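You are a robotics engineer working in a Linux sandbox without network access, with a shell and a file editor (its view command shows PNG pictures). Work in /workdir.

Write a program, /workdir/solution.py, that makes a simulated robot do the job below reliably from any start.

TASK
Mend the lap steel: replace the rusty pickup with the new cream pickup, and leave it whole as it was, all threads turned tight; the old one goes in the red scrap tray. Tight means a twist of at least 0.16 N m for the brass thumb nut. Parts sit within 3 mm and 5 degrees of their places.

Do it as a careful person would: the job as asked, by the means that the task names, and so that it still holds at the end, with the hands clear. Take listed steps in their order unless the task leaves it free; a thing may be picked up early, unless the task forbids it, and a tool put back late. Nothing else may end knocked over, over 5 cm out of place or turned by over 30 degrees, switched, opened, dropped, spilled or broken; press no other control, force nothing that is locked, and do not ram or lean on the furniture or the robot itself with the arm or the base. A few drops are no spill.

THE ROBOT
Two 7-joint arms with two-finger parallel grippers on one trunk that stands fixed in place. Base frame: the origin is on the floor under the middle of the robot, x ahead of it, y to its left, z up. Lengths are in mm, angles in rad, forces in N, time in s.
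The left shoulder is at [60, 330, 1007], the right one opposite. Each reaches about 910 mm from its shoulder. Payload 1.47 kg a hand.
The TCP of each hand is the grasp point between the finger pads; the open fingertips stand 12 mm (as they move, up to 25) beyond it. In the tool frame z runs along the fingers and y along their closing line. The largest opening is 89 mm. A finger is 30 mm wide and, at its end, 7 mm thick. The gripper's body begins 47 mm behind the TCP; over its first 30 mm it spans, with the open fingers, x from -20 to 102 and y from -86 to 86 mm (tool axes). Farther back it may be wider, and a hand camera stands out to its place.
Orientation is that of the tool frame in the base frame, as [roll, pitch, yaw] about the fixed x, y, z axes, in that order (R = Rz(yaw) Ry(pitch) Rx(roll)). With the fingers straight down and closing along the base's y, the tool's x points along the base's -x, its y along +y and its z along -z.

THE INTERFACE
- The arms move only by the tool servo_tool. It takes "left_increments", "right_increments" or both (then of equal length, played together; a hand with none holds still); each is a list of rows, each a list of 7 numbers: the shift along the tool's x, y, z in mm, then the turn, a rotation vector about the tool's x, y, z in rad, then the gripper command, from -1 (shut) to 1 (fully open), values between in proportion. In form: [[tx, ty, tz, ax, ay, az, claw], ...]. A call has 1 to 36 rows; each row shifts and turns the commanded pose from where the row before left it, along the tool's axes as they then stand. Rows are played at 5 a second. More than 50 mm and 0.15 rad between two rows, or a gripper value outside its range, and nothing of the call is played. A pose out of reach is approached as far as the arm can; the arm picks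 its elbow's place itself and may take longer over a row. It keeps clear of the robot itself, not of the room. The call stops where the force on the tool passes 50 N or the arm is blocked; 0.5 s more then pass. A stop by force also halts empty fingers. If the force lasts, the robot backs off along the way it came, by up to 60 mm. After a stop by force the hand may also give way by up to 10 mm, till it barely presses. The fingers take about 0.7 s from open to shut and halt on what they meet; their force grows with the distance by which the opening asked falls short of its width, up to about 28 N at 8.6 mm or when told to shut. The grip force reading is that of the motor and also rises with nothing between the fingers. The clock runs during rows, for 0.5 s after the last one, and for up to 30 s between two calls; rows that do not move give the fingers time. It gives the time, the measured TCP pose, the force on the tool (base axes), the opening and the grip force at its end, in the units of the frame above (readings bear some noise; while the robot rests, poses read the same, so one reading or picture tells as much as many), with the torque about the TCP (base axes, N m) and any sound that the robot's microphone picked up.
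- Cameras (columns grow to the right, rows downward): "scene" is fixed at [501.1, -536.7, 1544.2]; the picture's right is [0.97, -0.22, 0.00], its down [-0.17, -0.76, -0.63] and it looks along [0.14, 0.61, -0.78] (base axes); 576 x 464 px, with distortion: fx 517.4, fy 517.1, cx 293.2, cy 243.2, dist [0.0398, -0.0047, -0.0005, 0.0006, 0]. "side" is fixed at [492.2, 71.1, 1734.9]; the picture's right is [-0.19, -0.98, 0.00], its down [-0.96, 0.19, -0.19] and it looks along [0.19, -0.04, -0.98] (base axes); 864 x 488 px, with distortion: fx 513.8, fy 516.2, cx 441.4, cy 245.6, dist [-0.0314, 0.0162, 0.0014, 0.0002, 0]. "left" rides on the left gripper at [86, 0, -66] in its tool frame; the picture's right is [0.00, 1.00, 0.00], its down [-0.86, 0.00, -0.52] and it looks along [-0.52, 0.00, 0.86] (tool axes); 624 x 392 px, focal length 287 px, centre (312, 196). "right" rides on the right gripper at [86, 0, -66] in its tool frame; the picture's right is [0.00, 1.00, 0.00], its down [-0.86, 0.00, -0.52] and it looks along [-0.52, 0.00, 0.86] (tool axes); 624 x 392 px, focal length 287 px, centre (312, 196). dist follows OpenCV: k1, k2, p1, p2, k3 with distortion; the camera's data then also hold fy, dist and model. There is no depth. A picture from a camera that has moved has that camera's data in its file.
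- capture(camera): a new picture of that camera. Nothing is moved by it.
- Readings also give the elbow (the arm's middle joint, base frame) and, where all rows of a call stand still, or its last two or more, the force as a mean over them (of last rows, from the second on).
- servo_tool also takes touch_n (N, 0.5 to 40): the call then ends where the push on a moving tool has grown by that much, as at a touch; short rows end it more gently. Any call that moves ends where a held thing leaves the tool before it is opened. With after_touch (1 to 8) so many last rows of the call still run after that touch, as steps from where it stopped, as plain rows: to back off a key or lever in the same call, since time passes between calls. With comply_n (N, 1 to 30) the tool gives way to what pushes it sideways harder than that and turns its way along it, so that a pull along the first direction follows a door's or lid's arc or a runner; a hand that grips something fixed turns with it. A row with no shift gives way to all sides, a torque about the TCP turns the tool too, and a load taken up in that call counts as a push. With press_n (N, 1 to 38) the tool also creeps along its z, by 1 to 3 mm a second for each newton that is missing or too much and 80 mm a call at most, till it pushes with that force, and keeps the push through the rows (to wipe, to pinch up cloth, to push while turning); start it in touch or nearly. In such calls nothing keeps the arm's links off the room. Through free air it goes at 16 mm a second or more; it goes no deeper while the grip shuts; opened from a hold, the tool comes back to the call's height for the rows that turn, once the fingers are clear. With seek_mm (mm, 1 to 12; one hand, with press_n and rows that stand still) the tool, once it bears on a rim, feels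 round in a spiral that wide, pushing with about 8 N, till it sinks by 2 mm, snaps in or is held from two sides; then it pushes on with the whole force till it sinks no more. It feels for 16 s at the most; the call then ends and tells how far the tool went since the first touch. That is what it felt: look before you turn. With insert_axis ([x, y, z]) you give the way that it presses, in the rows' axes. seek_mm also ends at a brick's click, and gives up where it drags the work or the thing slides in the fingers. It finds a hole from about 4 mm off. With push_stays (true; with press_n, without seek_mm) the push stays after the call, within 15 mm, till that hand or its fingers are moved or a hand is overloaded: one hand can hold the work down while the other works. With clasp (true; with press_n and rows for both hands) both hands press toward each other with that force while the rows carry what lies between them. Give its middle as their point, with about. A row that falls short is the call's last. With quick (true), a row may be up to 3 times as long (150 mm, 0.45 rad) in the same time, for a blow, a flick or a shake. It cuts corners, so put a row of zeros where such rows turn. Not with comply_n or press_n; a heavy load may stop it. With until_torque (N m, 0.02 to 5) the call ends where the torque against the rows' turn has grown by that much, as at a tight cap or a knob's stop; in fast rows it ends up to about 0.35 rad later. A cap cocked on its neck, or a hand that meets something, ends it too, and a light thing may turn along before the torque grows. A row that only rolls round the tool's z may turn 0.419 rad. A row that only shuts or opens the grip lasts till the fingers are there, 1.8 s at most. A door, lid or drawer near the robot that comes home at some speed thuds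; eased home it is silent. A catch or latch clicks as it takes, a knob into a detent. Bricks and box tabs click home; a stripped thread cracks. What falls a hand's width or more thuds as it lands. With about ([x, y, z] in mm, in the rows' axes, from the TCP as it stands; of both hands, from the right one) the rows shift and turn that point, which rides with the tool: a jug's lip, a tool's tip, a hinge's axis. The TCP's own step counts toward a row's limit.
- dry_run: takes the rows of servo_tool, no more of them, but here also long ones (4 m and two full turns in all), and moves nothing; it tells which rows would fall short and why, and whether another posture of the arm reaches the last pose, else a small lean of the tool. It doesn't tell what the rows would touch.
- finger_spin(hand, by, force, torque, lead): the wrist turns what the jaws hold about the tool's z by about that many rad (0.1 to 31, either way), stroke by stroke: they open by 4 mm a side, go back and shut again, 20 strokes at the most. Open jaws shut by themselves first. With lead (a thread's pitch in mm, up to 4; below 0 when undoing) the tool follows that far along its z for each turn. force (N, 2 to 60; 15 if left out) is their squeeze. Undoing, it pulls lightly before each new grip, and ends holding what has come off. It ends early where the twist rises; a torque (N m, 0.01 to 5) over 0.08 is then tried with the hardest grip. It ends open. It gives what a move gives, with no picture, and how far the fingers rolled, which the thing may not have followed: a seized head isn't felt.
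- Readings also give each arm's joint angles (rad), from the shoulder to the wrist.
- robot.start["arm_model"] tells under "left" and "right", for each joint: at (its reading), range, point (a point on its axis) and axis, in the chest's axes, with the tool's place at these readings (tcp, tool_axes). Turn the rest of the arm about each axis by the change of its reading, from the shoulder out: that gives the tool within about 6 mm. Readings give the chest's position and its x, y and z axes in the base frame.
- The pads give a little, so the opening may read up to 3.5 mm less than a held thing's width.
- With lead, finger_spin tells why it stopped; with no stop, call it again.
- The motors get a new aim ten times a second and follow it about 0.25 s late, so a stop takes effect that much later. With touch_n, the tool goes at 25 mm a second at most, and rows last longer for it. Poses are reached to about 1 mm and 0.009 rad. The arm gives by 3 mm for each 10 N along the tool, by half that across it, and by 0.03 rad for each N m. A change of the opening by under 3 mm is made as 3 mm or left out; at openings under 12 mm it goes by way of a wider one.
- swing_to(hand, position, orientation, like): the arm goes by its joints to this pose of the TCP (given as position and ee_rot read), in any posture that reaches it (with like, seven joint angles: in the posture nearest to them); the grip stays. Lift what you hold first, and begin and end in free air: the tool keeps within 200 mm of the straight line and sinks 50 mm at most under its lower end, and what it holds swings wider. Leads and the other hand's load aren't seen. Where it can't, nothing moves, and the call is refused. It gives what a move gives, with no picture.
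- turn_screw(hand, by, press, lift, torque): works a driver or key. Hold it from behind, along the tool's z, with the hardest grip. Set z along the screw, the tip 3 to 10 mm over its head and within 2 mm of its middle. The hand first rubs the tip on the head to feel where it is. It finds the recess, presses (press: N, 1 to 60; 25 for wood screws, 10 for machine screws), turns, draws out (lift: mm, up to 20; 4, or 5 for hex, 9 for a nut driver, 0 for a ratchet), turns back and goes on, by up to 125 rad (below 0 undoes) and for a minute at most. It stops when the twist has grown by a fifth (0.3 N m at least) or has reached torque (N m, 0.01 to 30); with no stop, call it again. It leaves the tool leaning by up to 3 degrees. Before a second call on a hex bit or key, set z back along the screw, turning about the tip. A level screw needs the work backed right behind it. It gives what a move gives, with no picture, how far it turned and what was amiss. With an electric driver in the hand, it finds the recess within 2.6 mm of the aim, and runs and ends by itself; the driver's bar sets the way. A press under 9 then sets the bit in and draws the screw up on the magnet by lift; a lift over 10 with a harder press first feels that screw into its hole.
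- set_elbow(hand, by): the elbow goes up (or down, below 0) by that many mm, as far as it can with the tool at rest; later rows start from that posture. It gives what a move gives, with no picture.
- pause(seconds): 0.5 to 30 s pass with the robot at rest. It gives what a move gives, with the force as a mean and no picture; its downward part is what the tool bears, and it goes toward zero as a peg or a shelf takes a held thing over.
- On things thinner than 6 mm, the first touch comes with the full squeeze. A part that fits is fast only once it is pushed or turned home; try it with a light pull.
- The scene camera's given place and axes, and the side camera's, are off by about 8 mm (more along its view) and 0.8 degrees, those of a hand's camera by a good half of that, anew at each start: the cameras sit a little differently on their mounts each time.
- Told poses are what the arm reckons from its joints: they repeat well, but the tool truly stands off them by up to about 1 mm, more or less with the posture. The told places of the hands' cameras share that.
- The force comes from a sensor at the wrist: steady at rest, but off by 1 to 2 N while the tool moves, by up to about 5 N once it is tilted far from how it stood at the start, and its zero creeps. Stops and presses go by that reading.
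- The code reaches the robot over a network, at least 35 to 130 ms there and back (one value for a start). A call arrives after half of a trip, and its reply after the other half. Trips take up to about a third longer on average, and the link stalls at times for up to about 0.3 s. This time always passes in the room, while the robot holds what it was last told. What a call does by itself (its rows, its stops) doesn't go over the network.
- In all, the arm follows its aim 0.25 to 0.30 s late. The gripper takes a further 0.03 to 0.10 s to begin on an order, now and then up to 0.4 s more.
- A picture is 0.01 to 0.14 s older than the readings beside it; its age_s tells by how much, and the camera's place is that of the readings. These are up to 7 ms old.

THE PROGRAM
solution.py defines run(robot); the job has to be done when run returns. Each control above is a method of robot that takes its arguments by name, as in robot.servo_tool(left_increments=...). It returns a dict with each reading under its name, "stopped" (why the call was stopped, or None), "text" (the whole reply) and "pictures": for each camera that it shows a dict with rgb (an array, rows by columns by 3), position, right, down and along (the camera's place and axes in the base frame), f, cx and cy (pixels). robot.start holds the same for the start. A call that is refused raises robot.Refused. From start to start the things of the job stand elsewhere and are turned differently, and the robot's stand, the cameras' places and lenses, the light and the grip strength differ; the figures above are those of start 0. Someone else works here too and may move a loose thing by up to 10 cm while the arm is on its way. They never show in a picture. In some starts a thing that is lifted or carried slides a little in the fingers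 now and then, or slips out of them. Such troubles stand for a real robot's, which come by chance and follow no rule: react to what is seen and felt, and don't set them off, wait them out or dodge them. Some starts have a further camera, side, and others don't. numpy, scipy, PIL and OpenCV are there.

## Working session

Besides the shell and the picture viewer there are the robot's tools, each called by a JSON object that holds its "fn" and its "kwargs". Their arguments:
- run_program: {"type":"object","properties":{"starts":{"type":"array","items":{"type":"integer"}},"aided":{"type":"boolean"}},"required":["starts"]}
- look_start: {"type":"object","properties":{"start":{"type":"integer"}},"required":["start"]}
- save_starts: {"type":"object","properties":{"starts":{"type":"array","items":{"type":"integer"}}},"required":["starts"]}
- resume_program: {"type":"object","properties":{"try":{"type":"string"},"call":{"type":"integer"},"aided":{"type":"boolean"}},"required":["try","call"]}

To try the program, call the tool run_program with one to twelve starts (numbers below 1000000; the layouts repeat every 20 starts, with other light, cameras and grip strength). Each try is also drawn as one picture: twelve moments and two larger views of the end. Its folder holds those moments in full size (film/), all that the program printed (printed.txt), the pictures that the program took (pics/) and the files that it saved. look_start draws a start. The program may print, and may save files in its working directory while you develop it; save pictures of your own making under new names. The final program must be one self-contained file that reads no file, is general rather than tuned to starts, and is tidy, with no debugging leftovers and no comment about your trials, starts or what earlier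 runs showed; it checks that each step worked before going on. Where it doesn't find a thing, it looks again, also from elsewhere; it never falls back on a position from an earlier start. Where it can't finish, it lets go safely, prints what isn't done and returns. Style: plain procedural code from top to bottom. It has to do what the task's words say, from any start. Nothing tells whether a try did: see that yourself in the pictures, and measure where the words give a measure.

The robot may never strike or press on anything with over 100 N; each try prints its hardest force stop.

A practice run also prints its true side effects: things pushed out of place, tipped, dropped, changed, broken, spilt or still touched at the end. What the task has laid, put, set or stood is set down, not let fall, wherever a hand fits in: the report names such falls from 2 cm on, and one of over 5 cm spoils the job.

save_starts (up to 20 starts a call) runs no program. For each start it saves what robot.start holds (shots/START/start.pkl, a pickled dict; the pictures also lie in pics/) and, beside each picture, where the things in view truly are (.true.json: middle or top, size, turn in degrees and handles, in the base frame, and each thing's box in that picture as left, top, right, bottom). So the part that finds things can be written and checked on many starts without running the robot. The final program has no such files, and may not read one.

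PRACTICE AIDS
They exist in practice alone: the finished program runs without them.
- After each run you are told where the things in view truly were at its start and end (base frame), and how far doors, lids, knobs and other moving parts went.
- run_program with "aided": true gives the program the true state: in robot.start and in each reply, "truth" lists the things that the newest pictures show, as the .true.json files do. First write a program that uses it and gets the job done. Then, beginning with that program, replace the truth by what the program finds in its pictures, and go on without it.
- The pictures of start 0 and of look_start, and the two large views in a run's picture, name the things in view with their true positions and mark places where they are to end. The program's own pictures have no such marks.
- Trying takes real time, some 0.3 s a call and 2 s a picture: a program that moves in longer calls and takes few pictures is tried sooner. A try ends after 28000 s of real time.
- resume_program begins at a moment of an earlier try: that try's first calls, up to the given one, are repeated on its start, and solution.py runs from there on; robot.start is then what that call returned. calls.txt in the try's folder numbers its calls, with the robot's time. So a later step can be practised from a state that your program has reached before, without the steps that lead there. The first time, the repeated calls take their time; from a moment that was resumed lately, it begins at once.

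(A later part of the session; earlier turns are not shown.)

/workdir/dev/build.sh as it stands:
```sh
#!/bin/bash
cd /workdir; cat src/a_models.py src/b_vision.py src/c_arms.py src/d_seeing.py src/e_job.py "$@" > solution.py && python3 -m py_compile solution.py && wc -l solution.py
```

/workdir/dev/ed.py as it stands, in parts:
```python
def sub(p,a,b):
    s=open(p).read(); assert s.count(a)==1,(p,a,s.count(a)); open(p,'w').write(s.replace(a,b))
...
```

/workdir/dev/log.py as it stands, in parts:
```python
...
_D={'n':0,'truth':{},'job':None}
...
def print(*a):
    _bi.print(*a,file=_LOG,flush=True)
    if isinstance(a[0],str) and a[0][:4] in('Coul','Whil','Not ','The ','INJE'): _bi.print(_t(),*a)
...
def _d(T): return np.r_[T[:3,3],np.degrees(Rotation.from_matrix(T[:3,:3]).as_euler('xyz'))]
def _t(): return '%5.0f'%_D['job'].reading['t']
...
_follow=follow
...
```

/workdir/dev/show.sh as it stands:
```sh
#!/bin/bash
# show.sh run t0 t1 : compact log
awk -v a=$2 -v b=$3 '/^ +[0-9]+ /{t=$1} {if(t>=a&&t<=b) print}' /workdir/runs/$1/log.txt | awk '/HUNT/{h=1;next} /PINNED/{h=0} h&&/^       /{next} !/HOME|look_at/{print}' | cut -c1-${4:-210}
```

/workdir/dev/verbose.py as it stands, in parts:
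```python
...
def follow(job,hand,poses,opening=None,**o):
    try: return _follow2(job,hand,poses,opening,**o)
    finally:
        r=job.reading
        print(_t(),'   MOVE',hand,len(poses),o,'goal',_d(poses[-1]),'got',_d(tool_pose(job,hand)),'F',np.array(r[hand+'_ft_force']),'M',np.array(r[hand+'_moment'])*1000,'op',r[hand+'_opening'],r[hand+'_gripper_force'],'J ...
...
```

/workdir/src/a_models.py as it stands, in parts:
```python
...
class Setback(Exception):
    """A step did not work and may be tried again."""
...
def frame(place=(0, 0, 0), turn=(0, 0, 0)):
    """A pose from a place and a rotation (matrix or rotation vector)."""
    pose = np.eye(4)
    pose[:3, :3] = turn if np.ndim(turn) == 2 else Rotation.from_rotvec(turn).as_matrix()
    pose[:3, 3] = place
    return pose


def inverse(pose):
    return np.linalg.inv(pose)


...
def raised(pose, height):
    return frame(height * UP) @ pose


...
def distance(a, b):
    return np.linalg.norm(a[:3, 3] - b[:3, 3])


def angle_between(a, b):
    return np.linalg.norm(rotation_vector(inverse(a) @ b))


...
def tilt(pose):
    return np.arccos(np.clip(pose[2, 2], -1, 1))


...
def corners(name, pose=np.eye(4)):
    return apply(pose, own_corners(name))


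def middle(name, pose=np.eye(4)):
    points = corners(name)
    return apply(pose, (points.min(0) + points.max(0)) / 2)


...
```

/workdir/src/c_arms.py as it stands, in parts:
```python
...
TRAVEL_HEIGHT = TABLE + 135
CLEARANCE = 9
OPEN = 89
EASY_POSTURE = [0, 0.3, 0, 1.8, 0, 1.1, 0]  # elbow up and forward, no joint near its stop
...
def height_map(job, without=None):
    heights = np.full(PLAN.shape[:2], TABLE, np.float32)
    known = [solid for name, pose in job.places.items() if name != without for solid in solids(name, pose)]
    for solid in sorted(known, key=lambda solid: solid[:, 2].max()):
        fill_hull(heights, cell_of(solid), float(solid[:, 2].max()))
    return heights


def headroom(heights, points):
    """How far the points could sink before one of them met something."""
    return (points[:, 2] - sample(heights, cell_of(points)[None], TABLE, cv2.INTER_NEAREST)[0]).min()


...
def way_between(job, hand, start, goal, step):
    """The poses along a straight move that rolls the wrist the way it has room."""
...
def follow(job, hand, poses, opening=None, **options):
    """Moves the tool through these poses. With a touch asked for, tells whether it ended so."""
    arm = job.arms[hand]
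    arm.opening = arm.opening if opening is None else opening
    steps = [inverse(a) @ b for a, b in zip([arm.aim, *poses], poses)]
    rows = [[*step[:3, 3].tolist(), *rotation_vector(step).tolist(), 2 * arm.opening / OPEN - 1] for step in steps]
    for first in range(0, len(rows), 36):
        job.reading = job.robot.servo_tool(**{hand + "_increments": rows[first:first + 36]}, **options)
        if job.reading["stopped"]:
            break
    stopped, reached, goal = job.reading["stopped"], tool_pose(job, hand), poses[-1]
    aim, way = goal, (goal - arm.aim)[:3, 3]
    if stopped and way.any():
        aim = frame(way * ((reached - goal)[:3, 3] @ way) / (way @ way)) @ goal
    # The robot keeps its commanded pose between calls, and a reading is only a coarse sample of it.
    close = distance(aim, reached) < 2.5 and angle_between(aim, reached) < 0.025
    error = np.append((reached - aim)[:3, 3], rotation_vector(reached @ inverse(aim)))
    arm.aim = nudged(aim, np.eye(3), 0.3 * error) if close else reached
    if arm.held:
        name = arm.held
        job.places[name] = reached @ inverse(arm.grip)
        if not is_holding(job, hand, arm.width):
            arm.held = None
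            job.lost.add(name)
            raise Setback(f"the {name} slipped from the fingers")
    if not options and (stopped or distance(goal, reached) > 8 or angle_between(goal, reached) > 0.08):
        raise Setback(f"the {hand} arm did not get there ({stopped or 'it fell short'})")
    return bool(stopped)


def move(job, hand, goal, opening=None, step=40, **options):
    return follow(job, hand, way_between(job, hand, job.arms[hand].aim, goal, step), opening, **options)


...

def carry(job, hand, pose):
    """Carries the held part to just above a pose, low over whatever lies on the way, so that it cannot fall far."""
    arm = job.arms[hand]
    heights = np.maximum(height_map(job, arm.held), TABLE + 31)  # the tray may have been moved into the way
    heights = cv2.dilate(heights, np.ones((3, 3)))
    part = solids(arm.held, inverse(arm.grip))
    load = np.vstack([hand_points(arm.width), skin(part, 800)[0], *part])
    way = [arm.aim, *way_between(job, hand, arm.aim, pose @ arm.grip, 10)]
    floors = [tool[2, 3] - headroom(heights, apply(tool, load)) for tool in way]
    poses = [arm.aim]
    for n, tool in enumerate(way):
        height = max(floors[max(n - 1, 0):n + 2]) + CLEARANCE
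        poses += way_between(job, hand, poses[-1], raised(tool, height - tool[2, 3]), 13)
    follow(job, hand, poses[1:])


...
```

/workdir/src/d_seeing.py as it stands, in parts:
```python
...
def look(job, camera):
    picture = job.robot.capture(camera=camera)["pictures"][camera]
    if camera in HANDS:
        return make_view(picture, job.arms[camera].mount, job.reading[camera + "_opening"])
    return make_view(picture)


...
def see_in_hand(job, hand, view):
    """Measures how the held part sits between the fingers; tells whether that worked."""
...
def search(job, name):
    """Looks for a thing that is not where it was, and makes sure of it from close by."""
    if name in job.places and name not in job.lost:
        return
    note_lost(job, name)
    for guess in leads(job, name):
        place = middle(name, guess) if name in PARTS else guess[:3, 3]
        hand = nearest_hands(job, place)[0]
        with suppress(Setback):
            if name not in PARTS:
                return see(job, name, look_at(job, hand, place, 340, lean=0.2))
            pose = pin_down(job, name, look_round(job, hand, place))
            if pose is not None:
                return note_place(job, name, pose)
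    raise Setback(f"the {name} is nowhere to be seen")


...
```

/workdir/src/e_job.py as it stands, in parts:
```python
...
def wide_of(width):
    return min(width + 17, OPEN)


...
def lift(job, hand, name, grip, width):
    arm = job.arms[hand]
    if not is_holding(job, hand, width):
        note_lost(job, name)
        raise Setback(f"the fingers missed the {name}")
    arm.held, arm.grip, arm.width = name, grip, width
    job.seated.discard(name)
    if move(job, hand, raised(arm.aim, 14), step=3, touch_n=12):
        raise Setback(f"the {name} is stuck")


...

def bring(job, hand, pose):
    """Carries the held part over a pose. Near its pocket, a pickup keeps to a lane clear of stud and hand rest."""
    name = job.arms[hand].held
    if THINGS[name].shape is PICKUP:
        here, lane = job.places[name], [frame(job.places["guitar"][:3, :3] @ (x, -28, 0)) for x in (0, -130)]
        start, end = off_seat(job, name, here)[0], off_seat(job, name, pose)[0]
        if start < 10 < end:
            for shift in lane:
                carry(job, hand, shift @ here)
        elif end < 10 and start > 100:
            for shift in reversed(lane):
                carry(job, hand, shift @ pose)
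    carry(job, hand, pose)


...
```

```bash
cd /workdir && cat runs/045_start209/printed.txt | cut -c1-260; cat dev/inject.py dev/p.py
```

```text
down 288.4 [735.4, 200.1, 828.8] [-3.136, -0.051, 0.0] F [-0.7, 0.9, 0.1] M [-0.14, -0.07, 0.01] 52.8 0.0 
shut 290.5 [735.2, 200.1, 829.0] [-3.138, -0.052, 0.0] F [-0.6, 1.1, 0.2] M [-0.18, -0.1, 0.01] 35.9 27.5 
     [('d rest', [735.0, 200.0, 795.0], -90.0, 0), ('guitar', [735.0, -81.0, 768.0], -90.0, 0)]
lift 291.8 [735.2, 200.2, 835.6] [-3.136, -0.051, 0.0] F [-0.6, 1.1, -0.7] M [-0.18, -0.07, 0.01] 35.9 27.8 
     [('d rest', [735.0, 200.0, 801.0], -90.0, 0), ('guitar', [735.0, -81.0, 768.0], -90.0, 0)]
tow 2 292.8 [735.0, 199.5, 835.7] [-3.136, -0.051, 0.0] F [-0.6, 1.4, -0.6] M [-0.13, -0.04, -0.02] 35.9 27.6 stopped in row 2 (left hand): the force on the tool changed by as much as was asked; the c
     [('d rest', [735.0, 200.0, 801.0], -90.0, 0), ('guitar', [735.0, -81.0, 768.0], -90.0, 0)]
back 2 293.9 [735.0, 200.7, 836.0] [-3.138, -0.051, 0.002] F [-0.6, 0.0, -0.6] M [-0.13, -0.08, 0.05] 35.9 27.5 stopped in row 2 (left hand): the force on the tool changed by as much as was asked; the c
     [('d rest', [735.0, 201.0, 802.0], -90.0, 0), ('guitar', [735.0, -81.0, 768.0], -90.0, 0)]
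tow 3 295.1 [735.3, 199.6, 835.9] [-3.136, -0.05, 0.0] F [-0.3, 1.1, -0.6] M [-0.08, -0.01, -0.02] 35.9 28.1 stopped in row 2 (left hand): the force on the tool changed by as much as was asked; the c
     [('d rest', [735.0, 200.0, 801.0], -90.0, 0), ('guitar', [735.0, -81.0, 768.0], -90.0, 0)]
back 3 296.2 [735.1, 200.9, 835.3] [-3.141, -0.052, 0.002] F [-0.6, 0.6, -0.6] M [-0.17, -0.08, 0.03] 35.9 28.0 stopped in row 2 (left hand): the force on the tool changed by as much as was asked; the c
     [('d rest', [735.0, 201.0, 801.0], -90.0, 0), ('guitar', [735.0, -81.0, 768.0], -90.0, 0)]
tow 4 297.4 [735.3, 199.2, 835.6] [-3.133, -0.049, -0.002] F [-0.8, 1.1, -0.4] M [-0.08, -0.07, -0.02] 35.9 27.7 stopped in row 2 (left hand): the force on the tool changed by as much as was asked; the c
     [('d rest', [735.0, 199.0, 801.0], -90.0, 0), ('guitar', [735.0, -81.0, 768.0], -90.0, 0)]
back 4 298.6 [735.2, 202.0, 835.9] [3.142, -0.052, 0.007] F [-0.6, 0.6, -0.8] M [-0.11, -0.08, 0.01] 35.9 27.5 stopped in row 2 (left hand): the force on the tool changed by as much as was asked; the c
     [('d rest', [735.0, 202.0, 802.0], -90.0, 0), ('guitar', [735.0, -80.0, 768.0], -90.0, 0)]
tow 5 299.9 [735.6, 200.1, 835.5] [-3.136, -0.054, 0.0] F [-0.9, 1.2, -0.5] M [-0.07, -0.09, -0.03] 35.9 27.7 stopped in row 2 (left hand): the force on the tool changed by as much as was asked; the c
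     [('d rest', [735.0, 200.0, 801.0], -90.0, 0), ('guitar', [735.0, -81.0, 768.0], -90.0, 0)]
back 5 301.1 [735.1, 203.2, 836.0] [-3.138, -0.054, 0.005] F [-0.7, 1.6, -0.3] M [-0.05, -0.07, -0.05] 35.9 27.4 stopped in row 2 (left hand): the force on the tool changed by as much as was asked; the c
     [('d rest', [735.0, 203.0, 801.0], -90.0, 1), ('guitar', [734.0, -79.0, 768.0], -90.0, 0)]
tow 7 302.6 [734.8, 197.2, 835.6] [-3.139, -0.051, 0.0] F [-1.3, -2.0, -0.3] M [-0.29, -0.03, 0.2] 35.9 28.1 stopped in row 2 (left hand): the force on the tool changed by as much as was asked; the c
     [('d rest', [734.0, 197.0, 801.0], -90.0, 1), ('guitar', [735.0, -86.0, 768.0], -90.0, 0)]
back 7 304.0 [737.9, 221.5, 838.7] [-3.129, -0.058, 0.007] F [-0.7, 3.5, -0.9] M [0.0, -0.07, -0.17] 2.3 24.0 stopped in row 3 (left hand): the force on the tool changed by as much as was asked; the c
     [('d rest', [737.0, 211.0, 804.0], -67.0, 87), ('guitar', [735.0, -85.0, 768.0], -90.0, 0)]
tow x 3 305.5 [724.9, 221.4, 840.2] [-3.131, -0.058, 0.007] F [-0.5, 2.3, -0.5] M [0.0, -0.08, -0.08] 2.1 24.6 stopped in row 3 (left hand): the force on the tool changed by as much as was asked; the c
     [('d rest', [724.0, 210.0, 805.0], -62.0, 87), ('guitar', [734.0, -86.0, 768.0], -90.0, 0)]
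back x 3 307.1 [738.5, 221.0, 838.8] [-3.124, -0.052, 0.004] F [-1.4, 3.1, -0.1] M [-0.03, -0.09, -0.05] 2.1 24.6 stopped in row 3 (left hand): the force on the tool changed by as much as was asked; the c
     [('d rest', [737.0, 210.0, 804.0], -62.0, 87), ('guitar', [734.0, -86.0, 768.0], -90.0, 0)]
tow x 4 308.8 [722.0, 220.8, 839.3] [-3.131, -0.065, 0.007] F [-0.1, 2.7, -0.9] M [0.0, -0.07, -0.06] 2.1 24.8 stopped in row 3 (left hand): the force on the tool changed by as much as was asked; the c
     [('d rest', [721.0, 210.0, 804.0], -72.0, 87), ('guitar', [733.0, -86.0, 768.0], -90.0, 0)]
back x 4 310.6 [742.5, 220.5, 839.3] [-3.124, -0.052, 0.006] F [-1.0, 3.1, 0.1] M [0.03, 0.0, -0.01] 2.1 24.6 stopped in row 3 (left hand): the force on the tool changed by as much as was asked; the c
     [('d rest', [742.0, 210.0, 804.0], -63.0, 87), ('guitar', [733.0, -86.0, 768.0], -90.0, 0)]
tow x 5 312.6 [720.9, 220.4, 839.8] [-3.127, -0.058, 0.007] F [-1.4, 3.0, 0.2] M [0.01, -0.08, 0.01] 2.1 24.0 stopped in row 3 (left hand): the force on the tool changed by as much as was asked; the c
     [('d rest', [720.0, 210.0, 805.0], -66.0, 87), ('guitar', [733.0, -86.0, 768.0], -89.0, 0)]
back x 5 314.5 [741.4, 220.2, 839.0] [-3.128, -0.054, 0.006] F [-1.0, 2.9, -1.1] M [-0.12, -0.15, -0.06] 2.1 24.3 stopped in row 3 (left hand): the force on the tool changed by as much as was asked; the c
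     [('d rest', [740.0, 210.0, 804.0], -63.0, 87), ('guitar', [733.0, -86.0, 768.0], -90.0, 0)]
plain 316.9 [742.6, 139.4, 840.0] [-3.123, -0.057, 0.011] F [-0.5, 5.7, 0.5] M [0.12, -0.06, -0.05] 2.9 24.4 
     [('d rest', [741.0, 130.0, 804.0], -80.0, 82), ('guitar', [736.0, -165.0, 768.0], -89.0, 0)]
press 317.9 [744.3, 139.9, 835.1] [-3.128, -0.071, 0.01] F [-3.1, 7.7, 8.2] M [0.0, -0.19, -0.06] 2.1 24.3 
     [('d rest', [744.0, 129.0, 800.0], -89.0, 89), ('guitar', [737.0, -168.0, 768.0], -89.0, 0)]

# ======== DEV: deliberate drops ========
_I={'left':4,'rng':None}
_follow2=follow
def follow(job,hand,poses,opening=None,**o):
    who=_sys._getframe(1).f_code.co_name; arm=job.arms[hand]
    if _I['rng'] is None: _I['rng']=np.random.default_rng(int(job.robot.start['pictures']['scene']['rgb'].sum())+globals().get('_SEED',0))
    rng=_I['rng']
    if who=='carry' and arm.held and _I['left'] and rng.random()<globals().get('_P',{}).get(arm.held,0.3):
        _I['left']-=1; k=int(rng.integers(1,len(poses)+1)); name=arm.held
        _follow2(job,hand,poses[:k])
        print('INJECT',name,_d(job.places[name]))
        nxt=poses[k:k+2] or poses[-1:]
        return _follow2(job,hand,nxt+nxt[-1:]*3,wide_of(arm.width))
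    try: return _follow(job,hand,poses,opening,**o)
    finally:
        r=job.reading
        if who=='move': who=_sys._getframe(2).f_code.co_name
        if r['stopped'] or who in('holds_twist','set_jaws','carry'):
            print(_t(),who,hand,np.array(r[hand+'_position']),'F',np.array(r[hand+'_ft_force']),'M',r[hand+'_moment'],'op',r[hand+'_opening'],r[hand+'_gripper_force'],'j',r[hand+'_joint angles'][4:],(r['stopped'] or '')[:60 if 'touch_n' in o and 'as was asked' in (r['stopped'] or '') else 300])
TRIES=7
_P={'nut':0.25,'hand rest':0.6,'new pickup':0.35,'old pickup':0.15}
_I['left']=6
TRIES=7
```

```bash
cd /workdir && cat dev/ed.py && python3 - <<'E'
import sys; sys.path.insert(0,'dev')
from ed import *
sub(C,'''    if not options and (stopped or distance(goal, reached) > 8 or angle_between(goal, reached) > 0.08):
        raise Setback(f"the {hand} arm did not get there ({stopped or 'it fell short'})")
    return bool(stopped)
''','''    if stopped and "touch_n" in options:
        return True
    if stopped or distance(goal, reached) > 8 or angle_between(goal, reached) > 0.08:
        raise Setback(f"the {hand} arm did not get there ({stopped or 'it fell short'})")
    return False
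''')
sub(C,'''def carry(job, hand, pose):
    """Carries the held part to just above a pose, low over whatever lies on the way, so that it cannot fall far."""
''','''def low_way(job, hand, pose, clearance):
    """The tool's poses that take the held part to above a pose, low over what is there, so that it cannot fall far."""
''')
sub(C,'''        height = max(floors[max(n - 1, 0):n + 2]) + CLEARANCE
''','''        height = max(floors[max(n - 1, 0):n + 2]) + clearance
''')
sub(C,'''    follow(job, hand, poses[1:])
''','''    return poses[1:]
''')
sub(C,'CLEARANCE = 9\n','')
sub(E,'''    if move(job, hand, raised(arm.aim, 14), step=3, touch_n=12):
        raise Setback(f"the {name} is stuck")
''','''    if move(job, hand, raised(arm.aim, 14), step=3, touch_n=5):
        raise Setback(f"the {name} is stuck")
    see_in_hand(job, hand, look(job, hand))
''')
sub(E,'''def bring(job, hand, pose):
''','''def carry(job, hand, pose):
    """Moves the held part, too gently to tow the guitar. One that catches is looked at and taken higher."""
    for clearance in (9, 14, 22):
        if not follow(job, hand, low_way(job, hand, pose, clearance), touch_n=3.5):
            return
        see_in_hand(job, hand, look(job, hand))
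    raise Setback(f"the {job.arms[hand].held} catches on something")


def bring(job, hand, pose):
''')
sub(D,'''    raise Setback(f"the {name} is nowhere to be seen")
''','''    job.lost.add("guitar")  # a part is told from its background, and that may have moved
    raise Setback(f"the {name} is nowhere to be seen")
''')
E
grep -n "options" src/*.py; grep -n '"guitar"' src/d_seeing.py | head -30
```

```text
def sub(p,a,b):
    s=open(p).read(); assert s.count(a)==1,(p,a,s.count(a)); open(p,'w').write(s.replace(a,b))
def between(p,a,b,new):
    s=open(p).read(); i=s.index(a); j=s.index(b,i); open(p,'w').write(s[:i]+new+s[j:])
A,B,C,D,E=('/workdir/src/%s.py'%n for n in('a_models','b_vision','c_arms','d_seeing','e_job'))
src/c_arms.py:91:def follow(job, hand, poses, opening=None, **options):
src/c_arms.py:98:        job.reading = job.robot.servo_tool(**{hand + "_increments": rows[first:first + 36]}, **options)
src/c_arms.py:116:    if stopped and "touch_n" in options:
src/c_arms.py:123:def move(job, hand, goal, opening=None, step=40, **options):
src/c_arms.py:124:    return follow(job, hand, way_between(job, hand, job.arms[hand].aim, goal, step), opening, **options)
src/c_arms.py:131:def spin(job, hand, **options):
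src/c_arms.py:133:    job.reading = job.robot.finger_spin(hand=hand, force=25, **options)
48:    if name == "guitar":
60:    seat = job.places["guitar"] @ THINGS[name].seat
67:    blind, top = view.blind.copy(), corners(name, pose)[:, 2].max() if name != "guitar" else 0
85:    return THINGS[name].shape is PICKUP and np.linalg.norm(middle(name, pose) - job.places["guitar"][:3, 3]) < 12
90:    floor = (-np.inf, -np.inf, job.places["guitar"][2, 3])
102:    if pocketed and corners(name, found.pose)[:, 2].min() < job.places["guitar"][2, 3] - POCKET_DEPTH - 2.5:
140:    guitar = job.places["guitar"]
152:    for number, other in enumerate(set(job.places) - {name, "guitar"} - job.lost, 7):
235:    askew = hunt(job, name, views, maps)[:5] + [job.places["guitar"] @ THINGS[name].seat]
238:        sunk = job.places["guitar"] @ THINGS[name].seat
290:    job.lost.add("guitar")  # a part is told from its background, and that may have moved
337:    for name in {"guitar", "tray", "new pickup"} - set(job.places):
344:    search(job, "guitar")
345:    job.worker, helper = nearest_hands(job, job.places["guitar"][:3, 3])
347:    calibrate(job, job.worker, "guitar", TABLE + 42, weight=10)
```

```bash
cd /workdir && cat > dev/slide.py <<'E'

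# ======== DEV: deliberate slides in the fingers ========
_S={'left':5,'rng':None,'blind':False}
_follow3=follow
def _rng(job):
    if _S['rng'] is None: _S['rng']=np.random.default_rng(int(job.robot.start['pictures']['scene']['rgb'].sum())+globals().get('_SEED',0))
    return _S['rng']
def _quiet(job,hand,poses,opening=None):
    arm=job.arms[hand]; h=arm.held; arm.held=None
    try: _follow(job,hand,poses,opening)
    finally: arm.held=h
def follow(job,hand,poses,opening=None,**o):
    who=_sys._getframe(1).f_code.co_name; arm=job.arms[hand]; rng=_rng(job)
    if who=='move': who=_sys._getframe(2).f_code.co_name
    name=arm.held
    if who=='lift' and _S['left'] and rng.random()<_PS.get(name,0):
        _S['left']-=1
        d=rng.uniform(0.3,0.9)*{'hand rest':15.5,'nut':11}.get(name,9.5); th=0
        if rng.random()<0.4: th=rng.uniform(-0.2,0.2); d*=0.4
        _S['blind']=rng.random()<0.6
        print('INJECT slide',name,'d %.1f th %.2f'%(d,th),'unseen' if _S['blind'] else '')
        _quiet(job,hand,[arm.aim]*4,wide_of(arm.width))
        _quiet(job,hand,way_between(job,hand,arm.aim,raised(arm.aim,d)@frame(turn=(0,th,0)),5))
        _quiet(job,hand,[arm.aim]*5,0)
        poses=way_between(job,hand,arm.aim,poses[-1],3)
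    elif who=='carry' and _S['left'] and rng.random()<_PC.get(name,0):
        hm=height_map(job,name)
        ks=[k for k in range(1,len(poses)) if headroom(hm,corners(name,poses[k-1]@inverse(arm.grip)))<11]
        if ks:
            _S['left']-=1; k=int(rng.choice(ks))
            if _follow(job,hand,poses[:k],**o): return True
            print('INJECT sink',name,_d(job.places[name]))
            _quiet(job,hand,[arm.aim]*2,arm.width+5)
            _quiet(job,hand,[arm.aim]*4,0)
            poses=poses[k:]
    try: return _follow(job,hand,poses,opening,**o)
    finally:
        r=job.reading
        if r['stopped'] or who in('holds_twist','set_jaws','carry','lift'):
            print(_t(),who,hand,np.array(r[hand+'_position']),'F',np.array(r[hand+'_ft_force']),'M',r[hand+'_moment'],'op',r[hand+'_opening'],r[hand+'_gripper_force'],(r['stopped'] or '')[:40 if 'touch_n' in o and 'as was asked' in (r['stopped'] or '') else 300])
_sih=see_in_hand
def see_in_hand(job,hand,view):
    who=_sys._getframe(1).f_code.co_name; arm=job.arms[hand]
    if _S['blind'] and who=='lift':
        _S['blind']=False; return False
    g=arm.grip; r=_sih(job,hand,view); t=_D['truth'].get(arm.held); p=job.places[arm.held]
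    print(_t(),'INHAND',who,arm.held,r,'change',_d(g@inverse(arm.grip)),'err',t and np.round(middle(arm.held,p)-t['centre'],1),'tilt %.0f'%np.degrees(tilt(p)),t and t['tilt'])
    return r
_PS={'nut':0.3,'hand rest':0.75,'new pickup':0.3,'old pickup':0.6}
_PC={'nut':0.1,'hand rest':0.3,'new pickup':0.15,'old pickup':0.15}
TRIES=7
E
dev/build.sh dev/log.py dev/slide.py
```

```text
1594 solution.py
```

{"fn": "run_program", "kwargs": {"starts": [220,221,222,223,224,225,226,227], "aided": true}}

```text
start 220: the program ran to its end; ended at 708 s after 208 calls; force stops 0; side effects: none; picture: runs/046_start220/film.png
truly, at the start (base frame, mm): new cream pickup middle [594.0, -16.0, 751.0], turned 176.0 degrees; chrome hand rest middle [735.0, 200.0, 794.0], turned -90.0 degrees; brass thumb nut middle [671.0, 200.0, 803.0], turned -90.0 degrees; rusty pickup middle [735.0, 200.0, 783.0], turned -90.0 degrees; scrap top [595.0, -200.0, 744.0], turned -90.0 degrees; red scrap tray middle [595.0, -200.0, 755.0], turned -90.0 degrees
truly, at the end (base frame, mm): new cream pickup middle [735.0, 199.0, 783.0], turned -90.0 degrees; chrome hand rest middle [735.0, 200.0, 794.0], turned -90.0 degrees; brass thumb nut middle [671.0, 199.0, 803.0], turned -116.0 degrees; rusty pickup middle [597.0, -199.0, 755.0], turned 0.0 degrees; scrap top [595.0, -200.0, 744.0], turned -90.0 degrees; red scrap tray middle [595.0, -200.0, 755.0], turned -90.0 degrees
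  294 INJECT sink hand rest [734.6 134.5 791.5   0.2  -0.4   0. ]
  315 INJECT slide old pickup d 8.3 th 0.00 unseen
  321 Could not yet put the old pickup in the tray: the old pickup slipped from the fingers.
  481 INJECT slide hand rest d 8.9 th 0.00 unseen
  704 The lap steel is mended.

start 221: the program ran to its end; ended at 849 s after 291 calls; force stops 0; side effects: none; picture: runs/046_start221/film.png
truly, at the start (base frame, mm): new cream pickup middle [569.0, -168.0, 751.0], turned -10.0 degrees; chrome hand rest middle [735.0, 100.0, 794.0], turned -90.0 degrees; brass thumb nut middle [671.0, 100.0, 803.0], turned -90.0 degrees; rusty pickup middle [735.0, 100.0, 783.0], turned -90.0 degrees; scrap top [595.0, -300.0, 744.0], turned -90.0 degrees; red scrap tray middle [595.0, -300.0, 755.0], turned -90.0 degrees
truly, at the end (base frame, mm): new cream pickup middle [736.0, 101.0, 783.0], turned 90.0 degrees; chrome hand rest middle [735.0, 100.0, 794.0], turned -90.0 degrees; brass thumb nut middle [671.0, 101.0, 803.0], turned 53.0 degrees; rusty pickup middle [595.0, -299.0, 755.0], turned 0.0 degrees; scrap top [595.0, -300.0, 744.0], turned -90.0 degrees; red scrap tray middle [595.0, -300.0, 755.0], turned -90.0 degrees
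  282 INJECT slide hand rest d 10.1 th 0.00 
  412 INJECT sink new pickup [650.6  73.9 790.5  -0.4   0.4  -0.8]
  419 Could not yet fit the new pickup: the new pickup catches on something.
  462 While setting down: no clear place was found for the new pickup.
  531 INJECT slide hand rest d 7.7 th 0.00 unseen
  538 INJECT sink hand rest [734.7  25.8 791.6  -0.    0.1  -1.1]
  555 Could not yet screw the nut tight: the nut is not where it was.
  589 INJECT slide nut d 5.0 th 0.00 unseen
  844 The lap steel is mended.

start 222: the program ran to its end; ended at 872 s after 306 calls; force stops 0; side effects: none; picture: runs/046_start222/film.png
truly, at the start (base frame, mm): new cream pickup middle [591.0, 121.0, 751.0], turned 144.0 degrees; chrome hand rest middle [735.0, 200.0, 794.0], turned -90.0 degrees; brass thumb nut middle [671.0, 200.0, 803.0], turned -90.0 degrees; rusty pickup middle [735.0, 200.0, 783.0], turned -90.0 degrees; scrap top [595.0, -200.0, 744.0], turned -90.0 degrees; red scrap tray middle [595.0, -200.0, 755.0], turned -90.0 degrees; lap steel guitar middle [735.0, -82.0, 768.0], turned -90.0 degrees
truly, at the end (base frame, mm): new cream pickup middle [735.0, 201.0, 783.0], turned 90.0 degrees; chrome hand rest middle [735.0, 201.0, 794.0], turned -90.0 degrees; brass thumb nut middle [670.0, 201.0, 803.0], turned -3.0 degrees; rusty pickup middle [594.0, -198.0, 755.0], turned 0.0 degrees; scrap top [595.0, -200.0, 744.0], turned -90.0 degrees; red scrap tray middle [595.0, -200.0, 755.0], turned -90.0 degrees
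  259 INJECT slide nut d 7.4 th 0.00 unseen
  265 Could not yet take the nut off: the nut slipped from the fingers.
  298 Could not yet take the nut off: the fingers met something on the way to the nut.
  367 INJECT slide hand rest d 7.9 th 0.00 unseen
  394 INJECT slide old pickup d 4.4 th 0.00 unseen
  401 INJECT sink old pickup [735.1 200.2 791.2  -0.2   0.1  -0.2]
  406 Could not yet put the old pickup in the tray: the old pickup slipped from the fingers.
  440 INJECT slide old pickup d 2.5 th 0.18 unseen
  862 The lap steel is mended.

start 223: the program ran to its end; ended at 850 s after 238 calls; force stops 0; side effects: none; picture: runs/046_start223/film.png
truly, at the start (base frame, mm): new cream pickup middle [558.0, 149.0, 751.0], turned -78.0 degrees; chrome hand rest middle [735.0, 200.0, 794.0], turned -90.0 degrees; brass thumb nut middle [671.0, 200.0, 803.0], turned -90.0 degrees; rusty pickup middle [735.0, 200.0, 783.0], turned -90.0 degrees; scrap top [595.0, -200.0, 744.0], turned -90.0 degrees; red scrap tray middle [595.0, -200.0, 755.0], turned -90.0 degrees; lap steel guitar middle [735.0, -82.0, 768.0], turned -90.0 degrees
truly, at the end (base frame, mm): new cream pickup middle [734.0, 200.0, 783.0], turned -90.0 degrees; chrome hand rest middle [734.0, 199.0, 794.0], turned -90.0 degrees; brass thumb nut middle [670.0, 199.0, 803.0], turned 39.0 degrees; rusty pickup middle [595.0, -198.0, 755.0], turned 0.0 degrees; scrap top [595.0, -200.0, 744.0], turned -90.0 degrees; red scrap tray middle [595.0, -200.0, 755.0], turned -90.0 degrees
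  258 INJECT slide nut d 8.0 th 0.00 
  265 Could not yet take the nut off: the nut slipped from the fingers.
  444 Could not yet take the hand rest off: the hand rest is stuck.
  558 INJECT slide old pickup d 3.1 th 0.00 
  844 The lap steel is mended.

start 224: the program ran to its end; ended at 796 s after 244 calls; force stops 0; side effects: none; picture: runs/046_start224/film.png
truly, at the start (base frame, mm): new cream pickup middle [585.0, 177.0, 751.0], turned -111.0 degrees; chrome hand rest middle [735.0, 300.0, 794.0], turned -90.0 degrees; brass thumb nut middle [671.0, 300.0, 803.0], turned -90.0 degrees; rusty pickup middle [735.0, 300.0, 783.0], turned -90.0 degrees; scrap top [595.0, -100.0, 744.0], turned -90.0 degrees; red scrap tray middle [595.0, -100.0, 755.0], turned -90.0 degrees
truly, at the end (base frame, mm): new cream pickup middle [734.0, 300.0, 783.0], turned -90.0 degrees; chrome hand rest middle [734.0, 300.0, 794.0], turned -90.0 degrees; brass thumb nut middle [669.0, 299.0, 803.0], turned -79.0 degrees; rusty pickup middle [595.0, -102.0, 755.0], turned 180.0 degrees; scrap top [595.0, -100.0, 744.0], turned -90.0 degrees; leaflet middle [948.0, 368.0, 873.0], turned -87.0 degrees
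  274 INJECT slide nut d 3.5 th 0.12 unseen
  279 Could not yet take the nut off: the nut slipped from the fingers.
  389 INJECT slide hand rest d 13.0 th 0.00 
  399 INJECT sink hand rest [732.9 234.9 791.    0.    0.2  -0.3]
  403 Could not yet take the hand rest off: the hand rest slipped from the fingers.
  438 INJECT slide hand rest d 12.9 th 0.00 
  445 INJECT sink hand rest [733.5 224.8 792.4   0.   -0.5  -0.4]
  449 Could not yet take the hand rest off: the hand rest slipped from the fingers.
  792 The lap steel is mended.

start 225: the program ran to its end; ended at 696 s after 220 calls; force stops 0; side effects: none; picture: runs/046_start225/film.png
truly, at the start (base frame, mm): new cream pickup middle [574.0, 178.0, 751.0], turned 2.0 degrees; chrome hand rest middle [735.0, 250.0, 794.0], turned -90.0 degrees; brass thumb nut middle [671.0, 250.0, 803.0], turned -90.0 degrees; rusty pickup middle [735.0, 250.0, 783.0], turned -90.0 degrees; scrap top [595.0, -150.0, 744.0], turned -90.0 degrees; red scrap tray middle [595.0, -150.0, 755.0], turned -90.0 degrees
truly, at the end (base frame, mm): new cream pickup middle [736.0, 251.0, 783.0], turned 90.0 degrees; chrome hand rest middle [736.0, 250.0, 794.0], turned -90.0 degrees; brass thumb nut middle [671.0, 250.0, 803.0], turned 65.0 degrees; scrap top [595.0, -150.0, 744.0], turned -90.0 degrees; red scrap tray middle [595.0, -150.0, 755.0], turned -90.0 degrees
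  288 INJECT slide old pickup d 2.3 th -0.11 unseen
  323 Could not yet put the old pickup in the tray: the left arm did not get there (it fell short).
  406 INJECT sink new pickup [734.9 222.3 790.7  -0.3  -0.   -0.1]
  410 Could not yet fit the new pickup: the new pickup slipped from the fingers.
  466 INJECT slide hand rest d 5.4 th -0.02 unseen
  474 INJECT sink hand rest [736.4 176.  791.4  -0.1   0.2  -0.4]
  502 INJECT slide nut d 6.6 th 0.00 
  692 The lap steel is mended.

start 226: the program ran to its end; ended at 665 s after 196 calls; force stops 0; side effects: none; picture: runs/046_start226/film.png
truly, at the start (base frame, mm): new cream pickup middle [558.0, -8.0, 751.0], turned 100.0 degrees; chrome hand rest middle [735.0, 200.0, 794.0], turned -90.0 degrees; brass thumb nut middle [671.0, 200.0, 803.0], turned -90.0 degrees; rusty pickup middle [735.0, 200.0, 783.0], turned -90.0 degrees; scrap top [595.0, -200.0, 744.0], turned -90.0 degrees; red scrap tray middle [595.0, -200.0, 755.0], turned -90.0 degrees; lap steel guitar middle [735.0, -82.0, 768.0], turned -90.0 degrees
truly, at the end (base frame, mm): new cream pickup middle [736.0, 200.0, 783.0], turned 90.0 degrees; chrome hand rest middle [736.0, 200.0, 794.0], turned -90.0 degrees; brass thumb nut middle [671.0, 199.0, 803.0], turned -116.0 degrees; rusty pickup middle [596.0, -197.0, 755.0], turned 0.0 degrees; scrap top [595.0, -200.0, 744.0], turned -90.0 degrees; red scrap tray middle [595.0, -200.0, 755.0], turned -90.0 degrees
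  283 INJECT slide hand rest d 6.7 th 0.00 unseen
  309 INJECT slide old pickup d 5.5 th 0.00 unseen
  353 INJECT slide old pickup d 2.6 th -0.16 unseen
  443 INJECT sink hand rest [734.3 152.4 793.8   0.   -0.3  -0.5]
  659 The lap steel is mended.

start 227: the program ran to its end; ended at 852 s after 293 calls; force stops 0; side effects: none; picture: runs/046_start227/film.png
truly, at the start (base frame, mm): new cream pickup middle [550.0, -34.0, 751.0], turned 178.0 degrees; chrome hand rest middle [735.0, 200.0, 794.0], turned -90.0 degrees; brass thumb nut middle [671.0, 200.0, 803.0], turned -90.0 degrees; rusty pickup middle [735.0, 200.0, 783.0], turned -90.0 degrees; scrap top [595.0, -200.0, 744.0], turned -90.0 degrees; red scrap tray middle [595.0, -200.0, 755.0], turned -90.0 degrees; lap steel guitar middle [735.0, -82.0, 768.0], turned -90.0 degrees
truly, at the end (base frame, mm): new cream pickup middle [737.0, 200.0, 783.0], turned -90.0 degrees; chrome hand rest middle [736.0, 200.0, 794.0], turned -90.0 degrees; brass thumb nut middle [672.0, 201.0, 803.0], turned 152.0 degrees; rusty pickup middle [597.0, -200.0, 755.0], turned 0.0 degrees; scrap top [595.0, -200.0, 744.0], turned -90.0 degrees; red scrap tray middle [595.0, -200.0, 755.0], turned -90.0 degrees
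  270 INJECT sink nut [644.6 220.8 792.8  -0.2   0.2  95.2]
  278 Could not yet take the nut off: the nut slipped from the fingers.
  309 Could not yet take the nut off: the fingers missed the nut.
  347 Could not yet take the nut off: the fingers missed the nut.
  414 INJECT slide hand rest d 13.7 th 0.00 
  441 INJECT slide old pickup d 5.3 th 0.00 
  485 INJECT slide old pickup d 2.9 th 0.04 
  542 INJECT slide new pickup d 3.4 th 0.00 unseen
  848 The lap steel is mended.
```

```bash
cd /workdir && dev/show.sh 046_start223 425 520 230; echo ======; dev/show.sh 046_start225 283 345 230
```

```text
  430 lower left [568.8 270.7 788.4] F [-0.2  0.3  0.2] M [-0.03, -0.02, 0.01] op 23.5 27.6 stopped in row 13 (left hand): the force
  430 LOWER nut gap -1.5 aside [-0.4  0.5]
  431 set_jaws left [568.8 270.7 788.4] F [-0.2  0.4  0. ] M [-0.05, -0.03, 0.0] op 41.2 0.2 
  433 LOOK 24 left release
       fit nut [569.  270.  738.4  -0.1   0.3  -7.1] moved 0.7 sup 0.89 merit 50 marks -1.00 col 0.79 | true [570.0, 271.0, 740.0] 72.0 0
  433 STEP take the hand rest off
  433 SQUARE left hand rest [  0.    0.   33.7 180.   -2.9   0. ]
  433 SQUARE right hand rest None
  437 LOOK 25 left approach
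       fit guitar [733.2 198.3 782.2  -0.   -0.1   0.3] moved 1.2 sup 0.97 merit 669 marks 0.99 col 0.72 
  443 set_jaws left [733.7 198.3 816.6] F [-0.2 -0.3  1.9] M [-0.01, -0.35, -0.02] op 35.5 27.8 
  444 lift left [733.7 198.3 816.7] F [-0.5  0.5  1.3] M [-0.06, -0.15, 0.0] op 35.5 27.7 stopped in row 1 (left hand): the force 
Could not yet take the hand rest off: the hand rest is stuck.
  455 carry left [756.9 441.6 813.5] F [ 0.  -0.2 -0.7] M [0.02, 0.0, 0.0] op 35.5 27.5 
  455 LOOK 26 left put_on_table
       fit hand rest [755.7 441.1 779.    0.4  -0.2   9.3] moved 1.6 sup 0.93 merit 180 marks 0.70 col 0.96 | true [756.0, 442.0, 778.0] -81.0 1
       fit hand rest [755.6 441.1 778.9   0.4  -0.1   9.3] moved 1.7 sup 0.93 merit 180 marks 0.70 col 0.96 | true [756.0, 442.0, 778.0] -81.0 1
  455 INHAND put_on_table hand rest True change [-1.4 -0.1 -0.7  0.1 -0.3  0. ] err [-0.4 -1.   0.5] tilt 0 1
  461 lower left [759.1 441.5 774.5] F [0.1 0.3 0.5] M [-0.01, -0.06, -0.01] op 35.5 28.0 stopped in row 13 (left hand): the force
  461 LOWER hand rest gap -0.3 aside [-0.2  0.1]
  463 set_jaws left [758.2 441.  774.6] F [-0.2  0.4  0.1] M [-0.06, -0.03, -0.01] op 52.8 0.1 
  465 LOOK 27 left release
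       fit hand rest [757.9 440.8 740.3  -0.1  -0.5   9.3] moved 0.4 sup 0.98 merit 226 marks 1.00 col 0.96 | true [758.0, 442.0, 740.0] -81.0 0
  471 SQUARE left hand rest [  0.    0.   33.7 180.   -2.9   0. ]
  471 SQUARE right hand rest None
  475 LOOK 28 left approach
       fit hand rest [757.7 440.7 740.   -0.1  -0.4   9.3] moved 0.4 sup 0.99 merit 230 marks 1.00 col 0.96 | true [758.0, 442.0, 740.0] -81.0 0
  480 set_jaws left [757.  440.9 773.7] F [0.  0.  0.4] M [0.03, -0.03, 0.01] op 35.5 28.1 
  481 lift left [757.7 441.2 787.3] F [ 0.1  0.  -0.8] M [0.0, 0.02, -0.01] op 35.5 27.6 
  481 LOOK 29 left lift
       fit hand rest [758.3 441.1 753.8  -0.2  -0.3   9.4] moved 0.5 sup 0.97 merit 193 marks 0.75 col 0.96 | true [758.0, 442.0, 753.0] -81.0 0
       fit hand rest [758.3 441.1 753.8  -0.2  -0.3   9.4] moved 0.6 sup 0.97 merit 193 marks 0.75 col 0.96 | true [758.0, 442.0, 753.0] -81.0 0
  481 INHAND lift hand rest True change [ 0.5 -0.1  0.2 -0.1  0.1 -0.1] err [ 0.3 -0.9  0.3] tilt 1 0
  498 carry left [732.4 113.2 824.2] F [ 0.   0.5 -0.7] M [-0.06, 0.0, -0.01] op 35.5 28.1 
  498 LOOK 30 left put_into
       fit hand rest [733.1 113.  790.9  -0.1  -0.1   0.6] moved 0.1 sup 0.95 merit 183 marks 0.60 col 0.85 | true [734.0, 114.0, 790.0] -90.0 0
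       fit hand rest [733.  113.  790.9  -0.1  -0.1   0.6] moved 0.1 sup 0.95 merit 183 marks 0.60 col 0.85 | true [734.0, 114.0, 790.0] -90.0 0
  498 INHAND put_into hand rest True change [ 0.  -0.1 -0.  -0.1 -0.   0.1] err [-1.  -1.   0.4] tilt 0 0
       fit guitar [732.7 198.5 782.2  -0.1  -0.    0.3] moved 0.6 sup 0.96 merit 440 marks 0.95 col 0.78 
  501 lower left [733.4 113.9 815.7] F [-0.3  0.3  0.6] M [-0.03, -0.05, 0.0] op 35.5 28.0 stopped in row 10 (left hand): the force
  501 LOWER hand rest gap -0.1 aside [ 1.  -0.7]
  503 set_jaws left [732.1 114.7 815.8] F [ 0.3  0.5 -0.1] M [-0.07, 0.04, -0.01] op 52.8 0.1 
  505 LOOK 31 left release
       fit hand rest [733.8 113.8 781.9   0.1  -0.2   0.1] moved 0.4 sup 0.95 merit 219 marks 0.69 col 0.86 | true [734.0, 115.0, 782.0] -90.0 0
  505 STEP put the old pickup in the tray
  505 SQUARE right old pickup None
  505 SQUARE left old pickup None
  505 ANYGRIP old pickup [732.8 198.5 772.2  -0.1  -0.    0.3] left [732.7 198.6 808.9 179.9   0.    0.3] 24 0.2s
  510 LOOK 32 left approach
       fit guitar [733.  198.5 781.8  -0.1  -0.1   0.3] moved 0.5 sup 0.97 merit 592 marks 0.98 col 0.73 
  515 set_jaws left [733.2 198.4 809. ] F [ 0.  -0.3 -0.1] M [0.0, -0.02, 0.0] op 24.0 27.7 
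  518 lift left [732.9 198.6 822.4] F [ 0.   0.3 -0.4] M [-0.04, 0.01, 0.0] op 24.0 27.7 
  518 LOOK 33 left lift
       fit old pickup [733.1 198.3 785.6  -0.2  -0.4   0.3] moved 0.6 sup 0.99 merit 139 marks 1.00 col 0.97 | true [733.0, 199.0, 786.0] -90.0 0
       fit old pickup [733.1 198.4 785.5  -0.1  -0.4   0.3] moved 0.6 sup 0.98 merit 135 marks 0.99 col 0.97 | true [733.0, 199.0, 786.0] -90.0 0
  518 INHAND lift old pickup True change [-0.3 -0.1 -0.6  0.1 -0.4 -0. ] err [ 0.  -0.6 -0.1] tilt 0 0
  520 carry left [733.4 170.9 827.8] F [-0.1  0.2 -1.1] M [-0.03, -0.01, 0.0] op 24.0 27.6 
======
  283 LOOK 20 left approach
       fit guitar [735.3 250.6 781.8  -0.1   0.1   0. ] moved 0.3 sup 0.98 merit 593 marks 0.98 col 0.69 
  288 set_jaws left [735.  250.5 809.6] F [ 0.  -0.9  0.4] M [0.06, 0.04, 0.04] op 23.9 28.1 
INJECT slide old pickup d 2.3 th -0.11 unseen
  294 lift left [734.7 251.1 822.6] F [ 0.2 -0.4 -0.5] M [0.06, 0.04, 0.02] op 23.9 27.5 
  294 LOOK 21 left lift
  296 carry left [734.6 223.4 829.2] F [ 0.3 -0.1 -0.6] M [0.03, 0.03, 0.01] op 23.9 28.0 
  303 carry left [605.2 222.5 829.4] F [ 0.4 -0.2 -0.5] M [0.04, 0.06, 0.01] op 23.9 28.0 
  320 carry left [ 594.  -151.5  816.9] F [ 0.2 -0.2 -0.7] M [0.04, 0.03, 0.0] op 23.9 27.8 
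  320 LOOK 22 left put_into
       NO  old pickup [ 594.1 -153.2  776.7    0.1    1.5  -90.1] moved 3.1 sup 0.62 merit 35 marks 0.32 col -1.00 | true [594.0, -155.0, 773.0] -180.0 7
       fit old pickup [ 594.2 -156.3  777.1    0.3   -7.1  -90.1] moved 5.5 sup 0.98 merit 136 marks 1.00 col 0.93 | true [594.0, -155.0, 773.0] -180.0 7
  320 INHAND put_into old pickup True change [ 5.1  0.1 -1.9  0.1 -7.3 -0.1] err [0.2 0.1 0.4] tilt 7 7
       fit tray [ 595.3 -152.3  741.3    0.    -0.    90. ] moved 2.4 sup 0.86 merit 158 marks -1.00 col 0.82 | true [595.0, -150.0, 740.0] -90.0 0
Could not yet put the old pickup in the tray: the left arm did not get there (it fell short).
  330 carry left [595.7   0.3 820.3] F [ 0.1 -0.3 -0.6] M [0.05, 0.02, 0.01] op 23.9 27.7 
  330 LOOK 23 left put_on_table
       fit old pickup [595.1   0.9 779.7  -0.2   0.4 -31.8] moved 0.8 sup 1.00 merit 142 marks 1.00 col 0.92 | true [595.0, 0.0, 780.0] -122.0 0
       fit old pickup [594.7   1.  779.4  -0.2   0.6 -31.8] moved 1.3 sup 1.00 merit 141 marks 1.00 col 0.93 | true [595.0, 0.0, 780.0] -122.0 0
  330 INHAND put_on_table old pickup True change [-0.7 -0.1 -0.4 -0.2  0.4 -0.1] err [0.2 0.8 0.1] tilt 1 0
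  336 lower left [595.5  -0.2 780.1] F [ 0.1 -0.2  0.9] M [0.03, -0.04, 0.02] op 23.9 28.0 stopped in row 13 (left hand): the force
  336 LOWER old pickup gap -0.7 aside [-0.9 -0. ]
  338 set_jaws left [595.5  -0.2 780.1] F [ 0.2 -0.4  0.2] M [0.06, 0.03, 0.02] op 41.2 0.0 
  339 LOOK 24 left release
       fit old pickup [595.2   0.3 739.3  -0.1   0.1 -31.4] moved 0.4 sup 0.95 merit 154 marks 1.00 col 0.91 | true [595.0, 0.0, 740.0] -122.0 0
  344 SQUARE right old pickup [  0.    0.   36.5 180.    0.    0. ]
  344 SQUARE left old pickup [  0.    0.   37.9 180.   -5.7   0. ]
```

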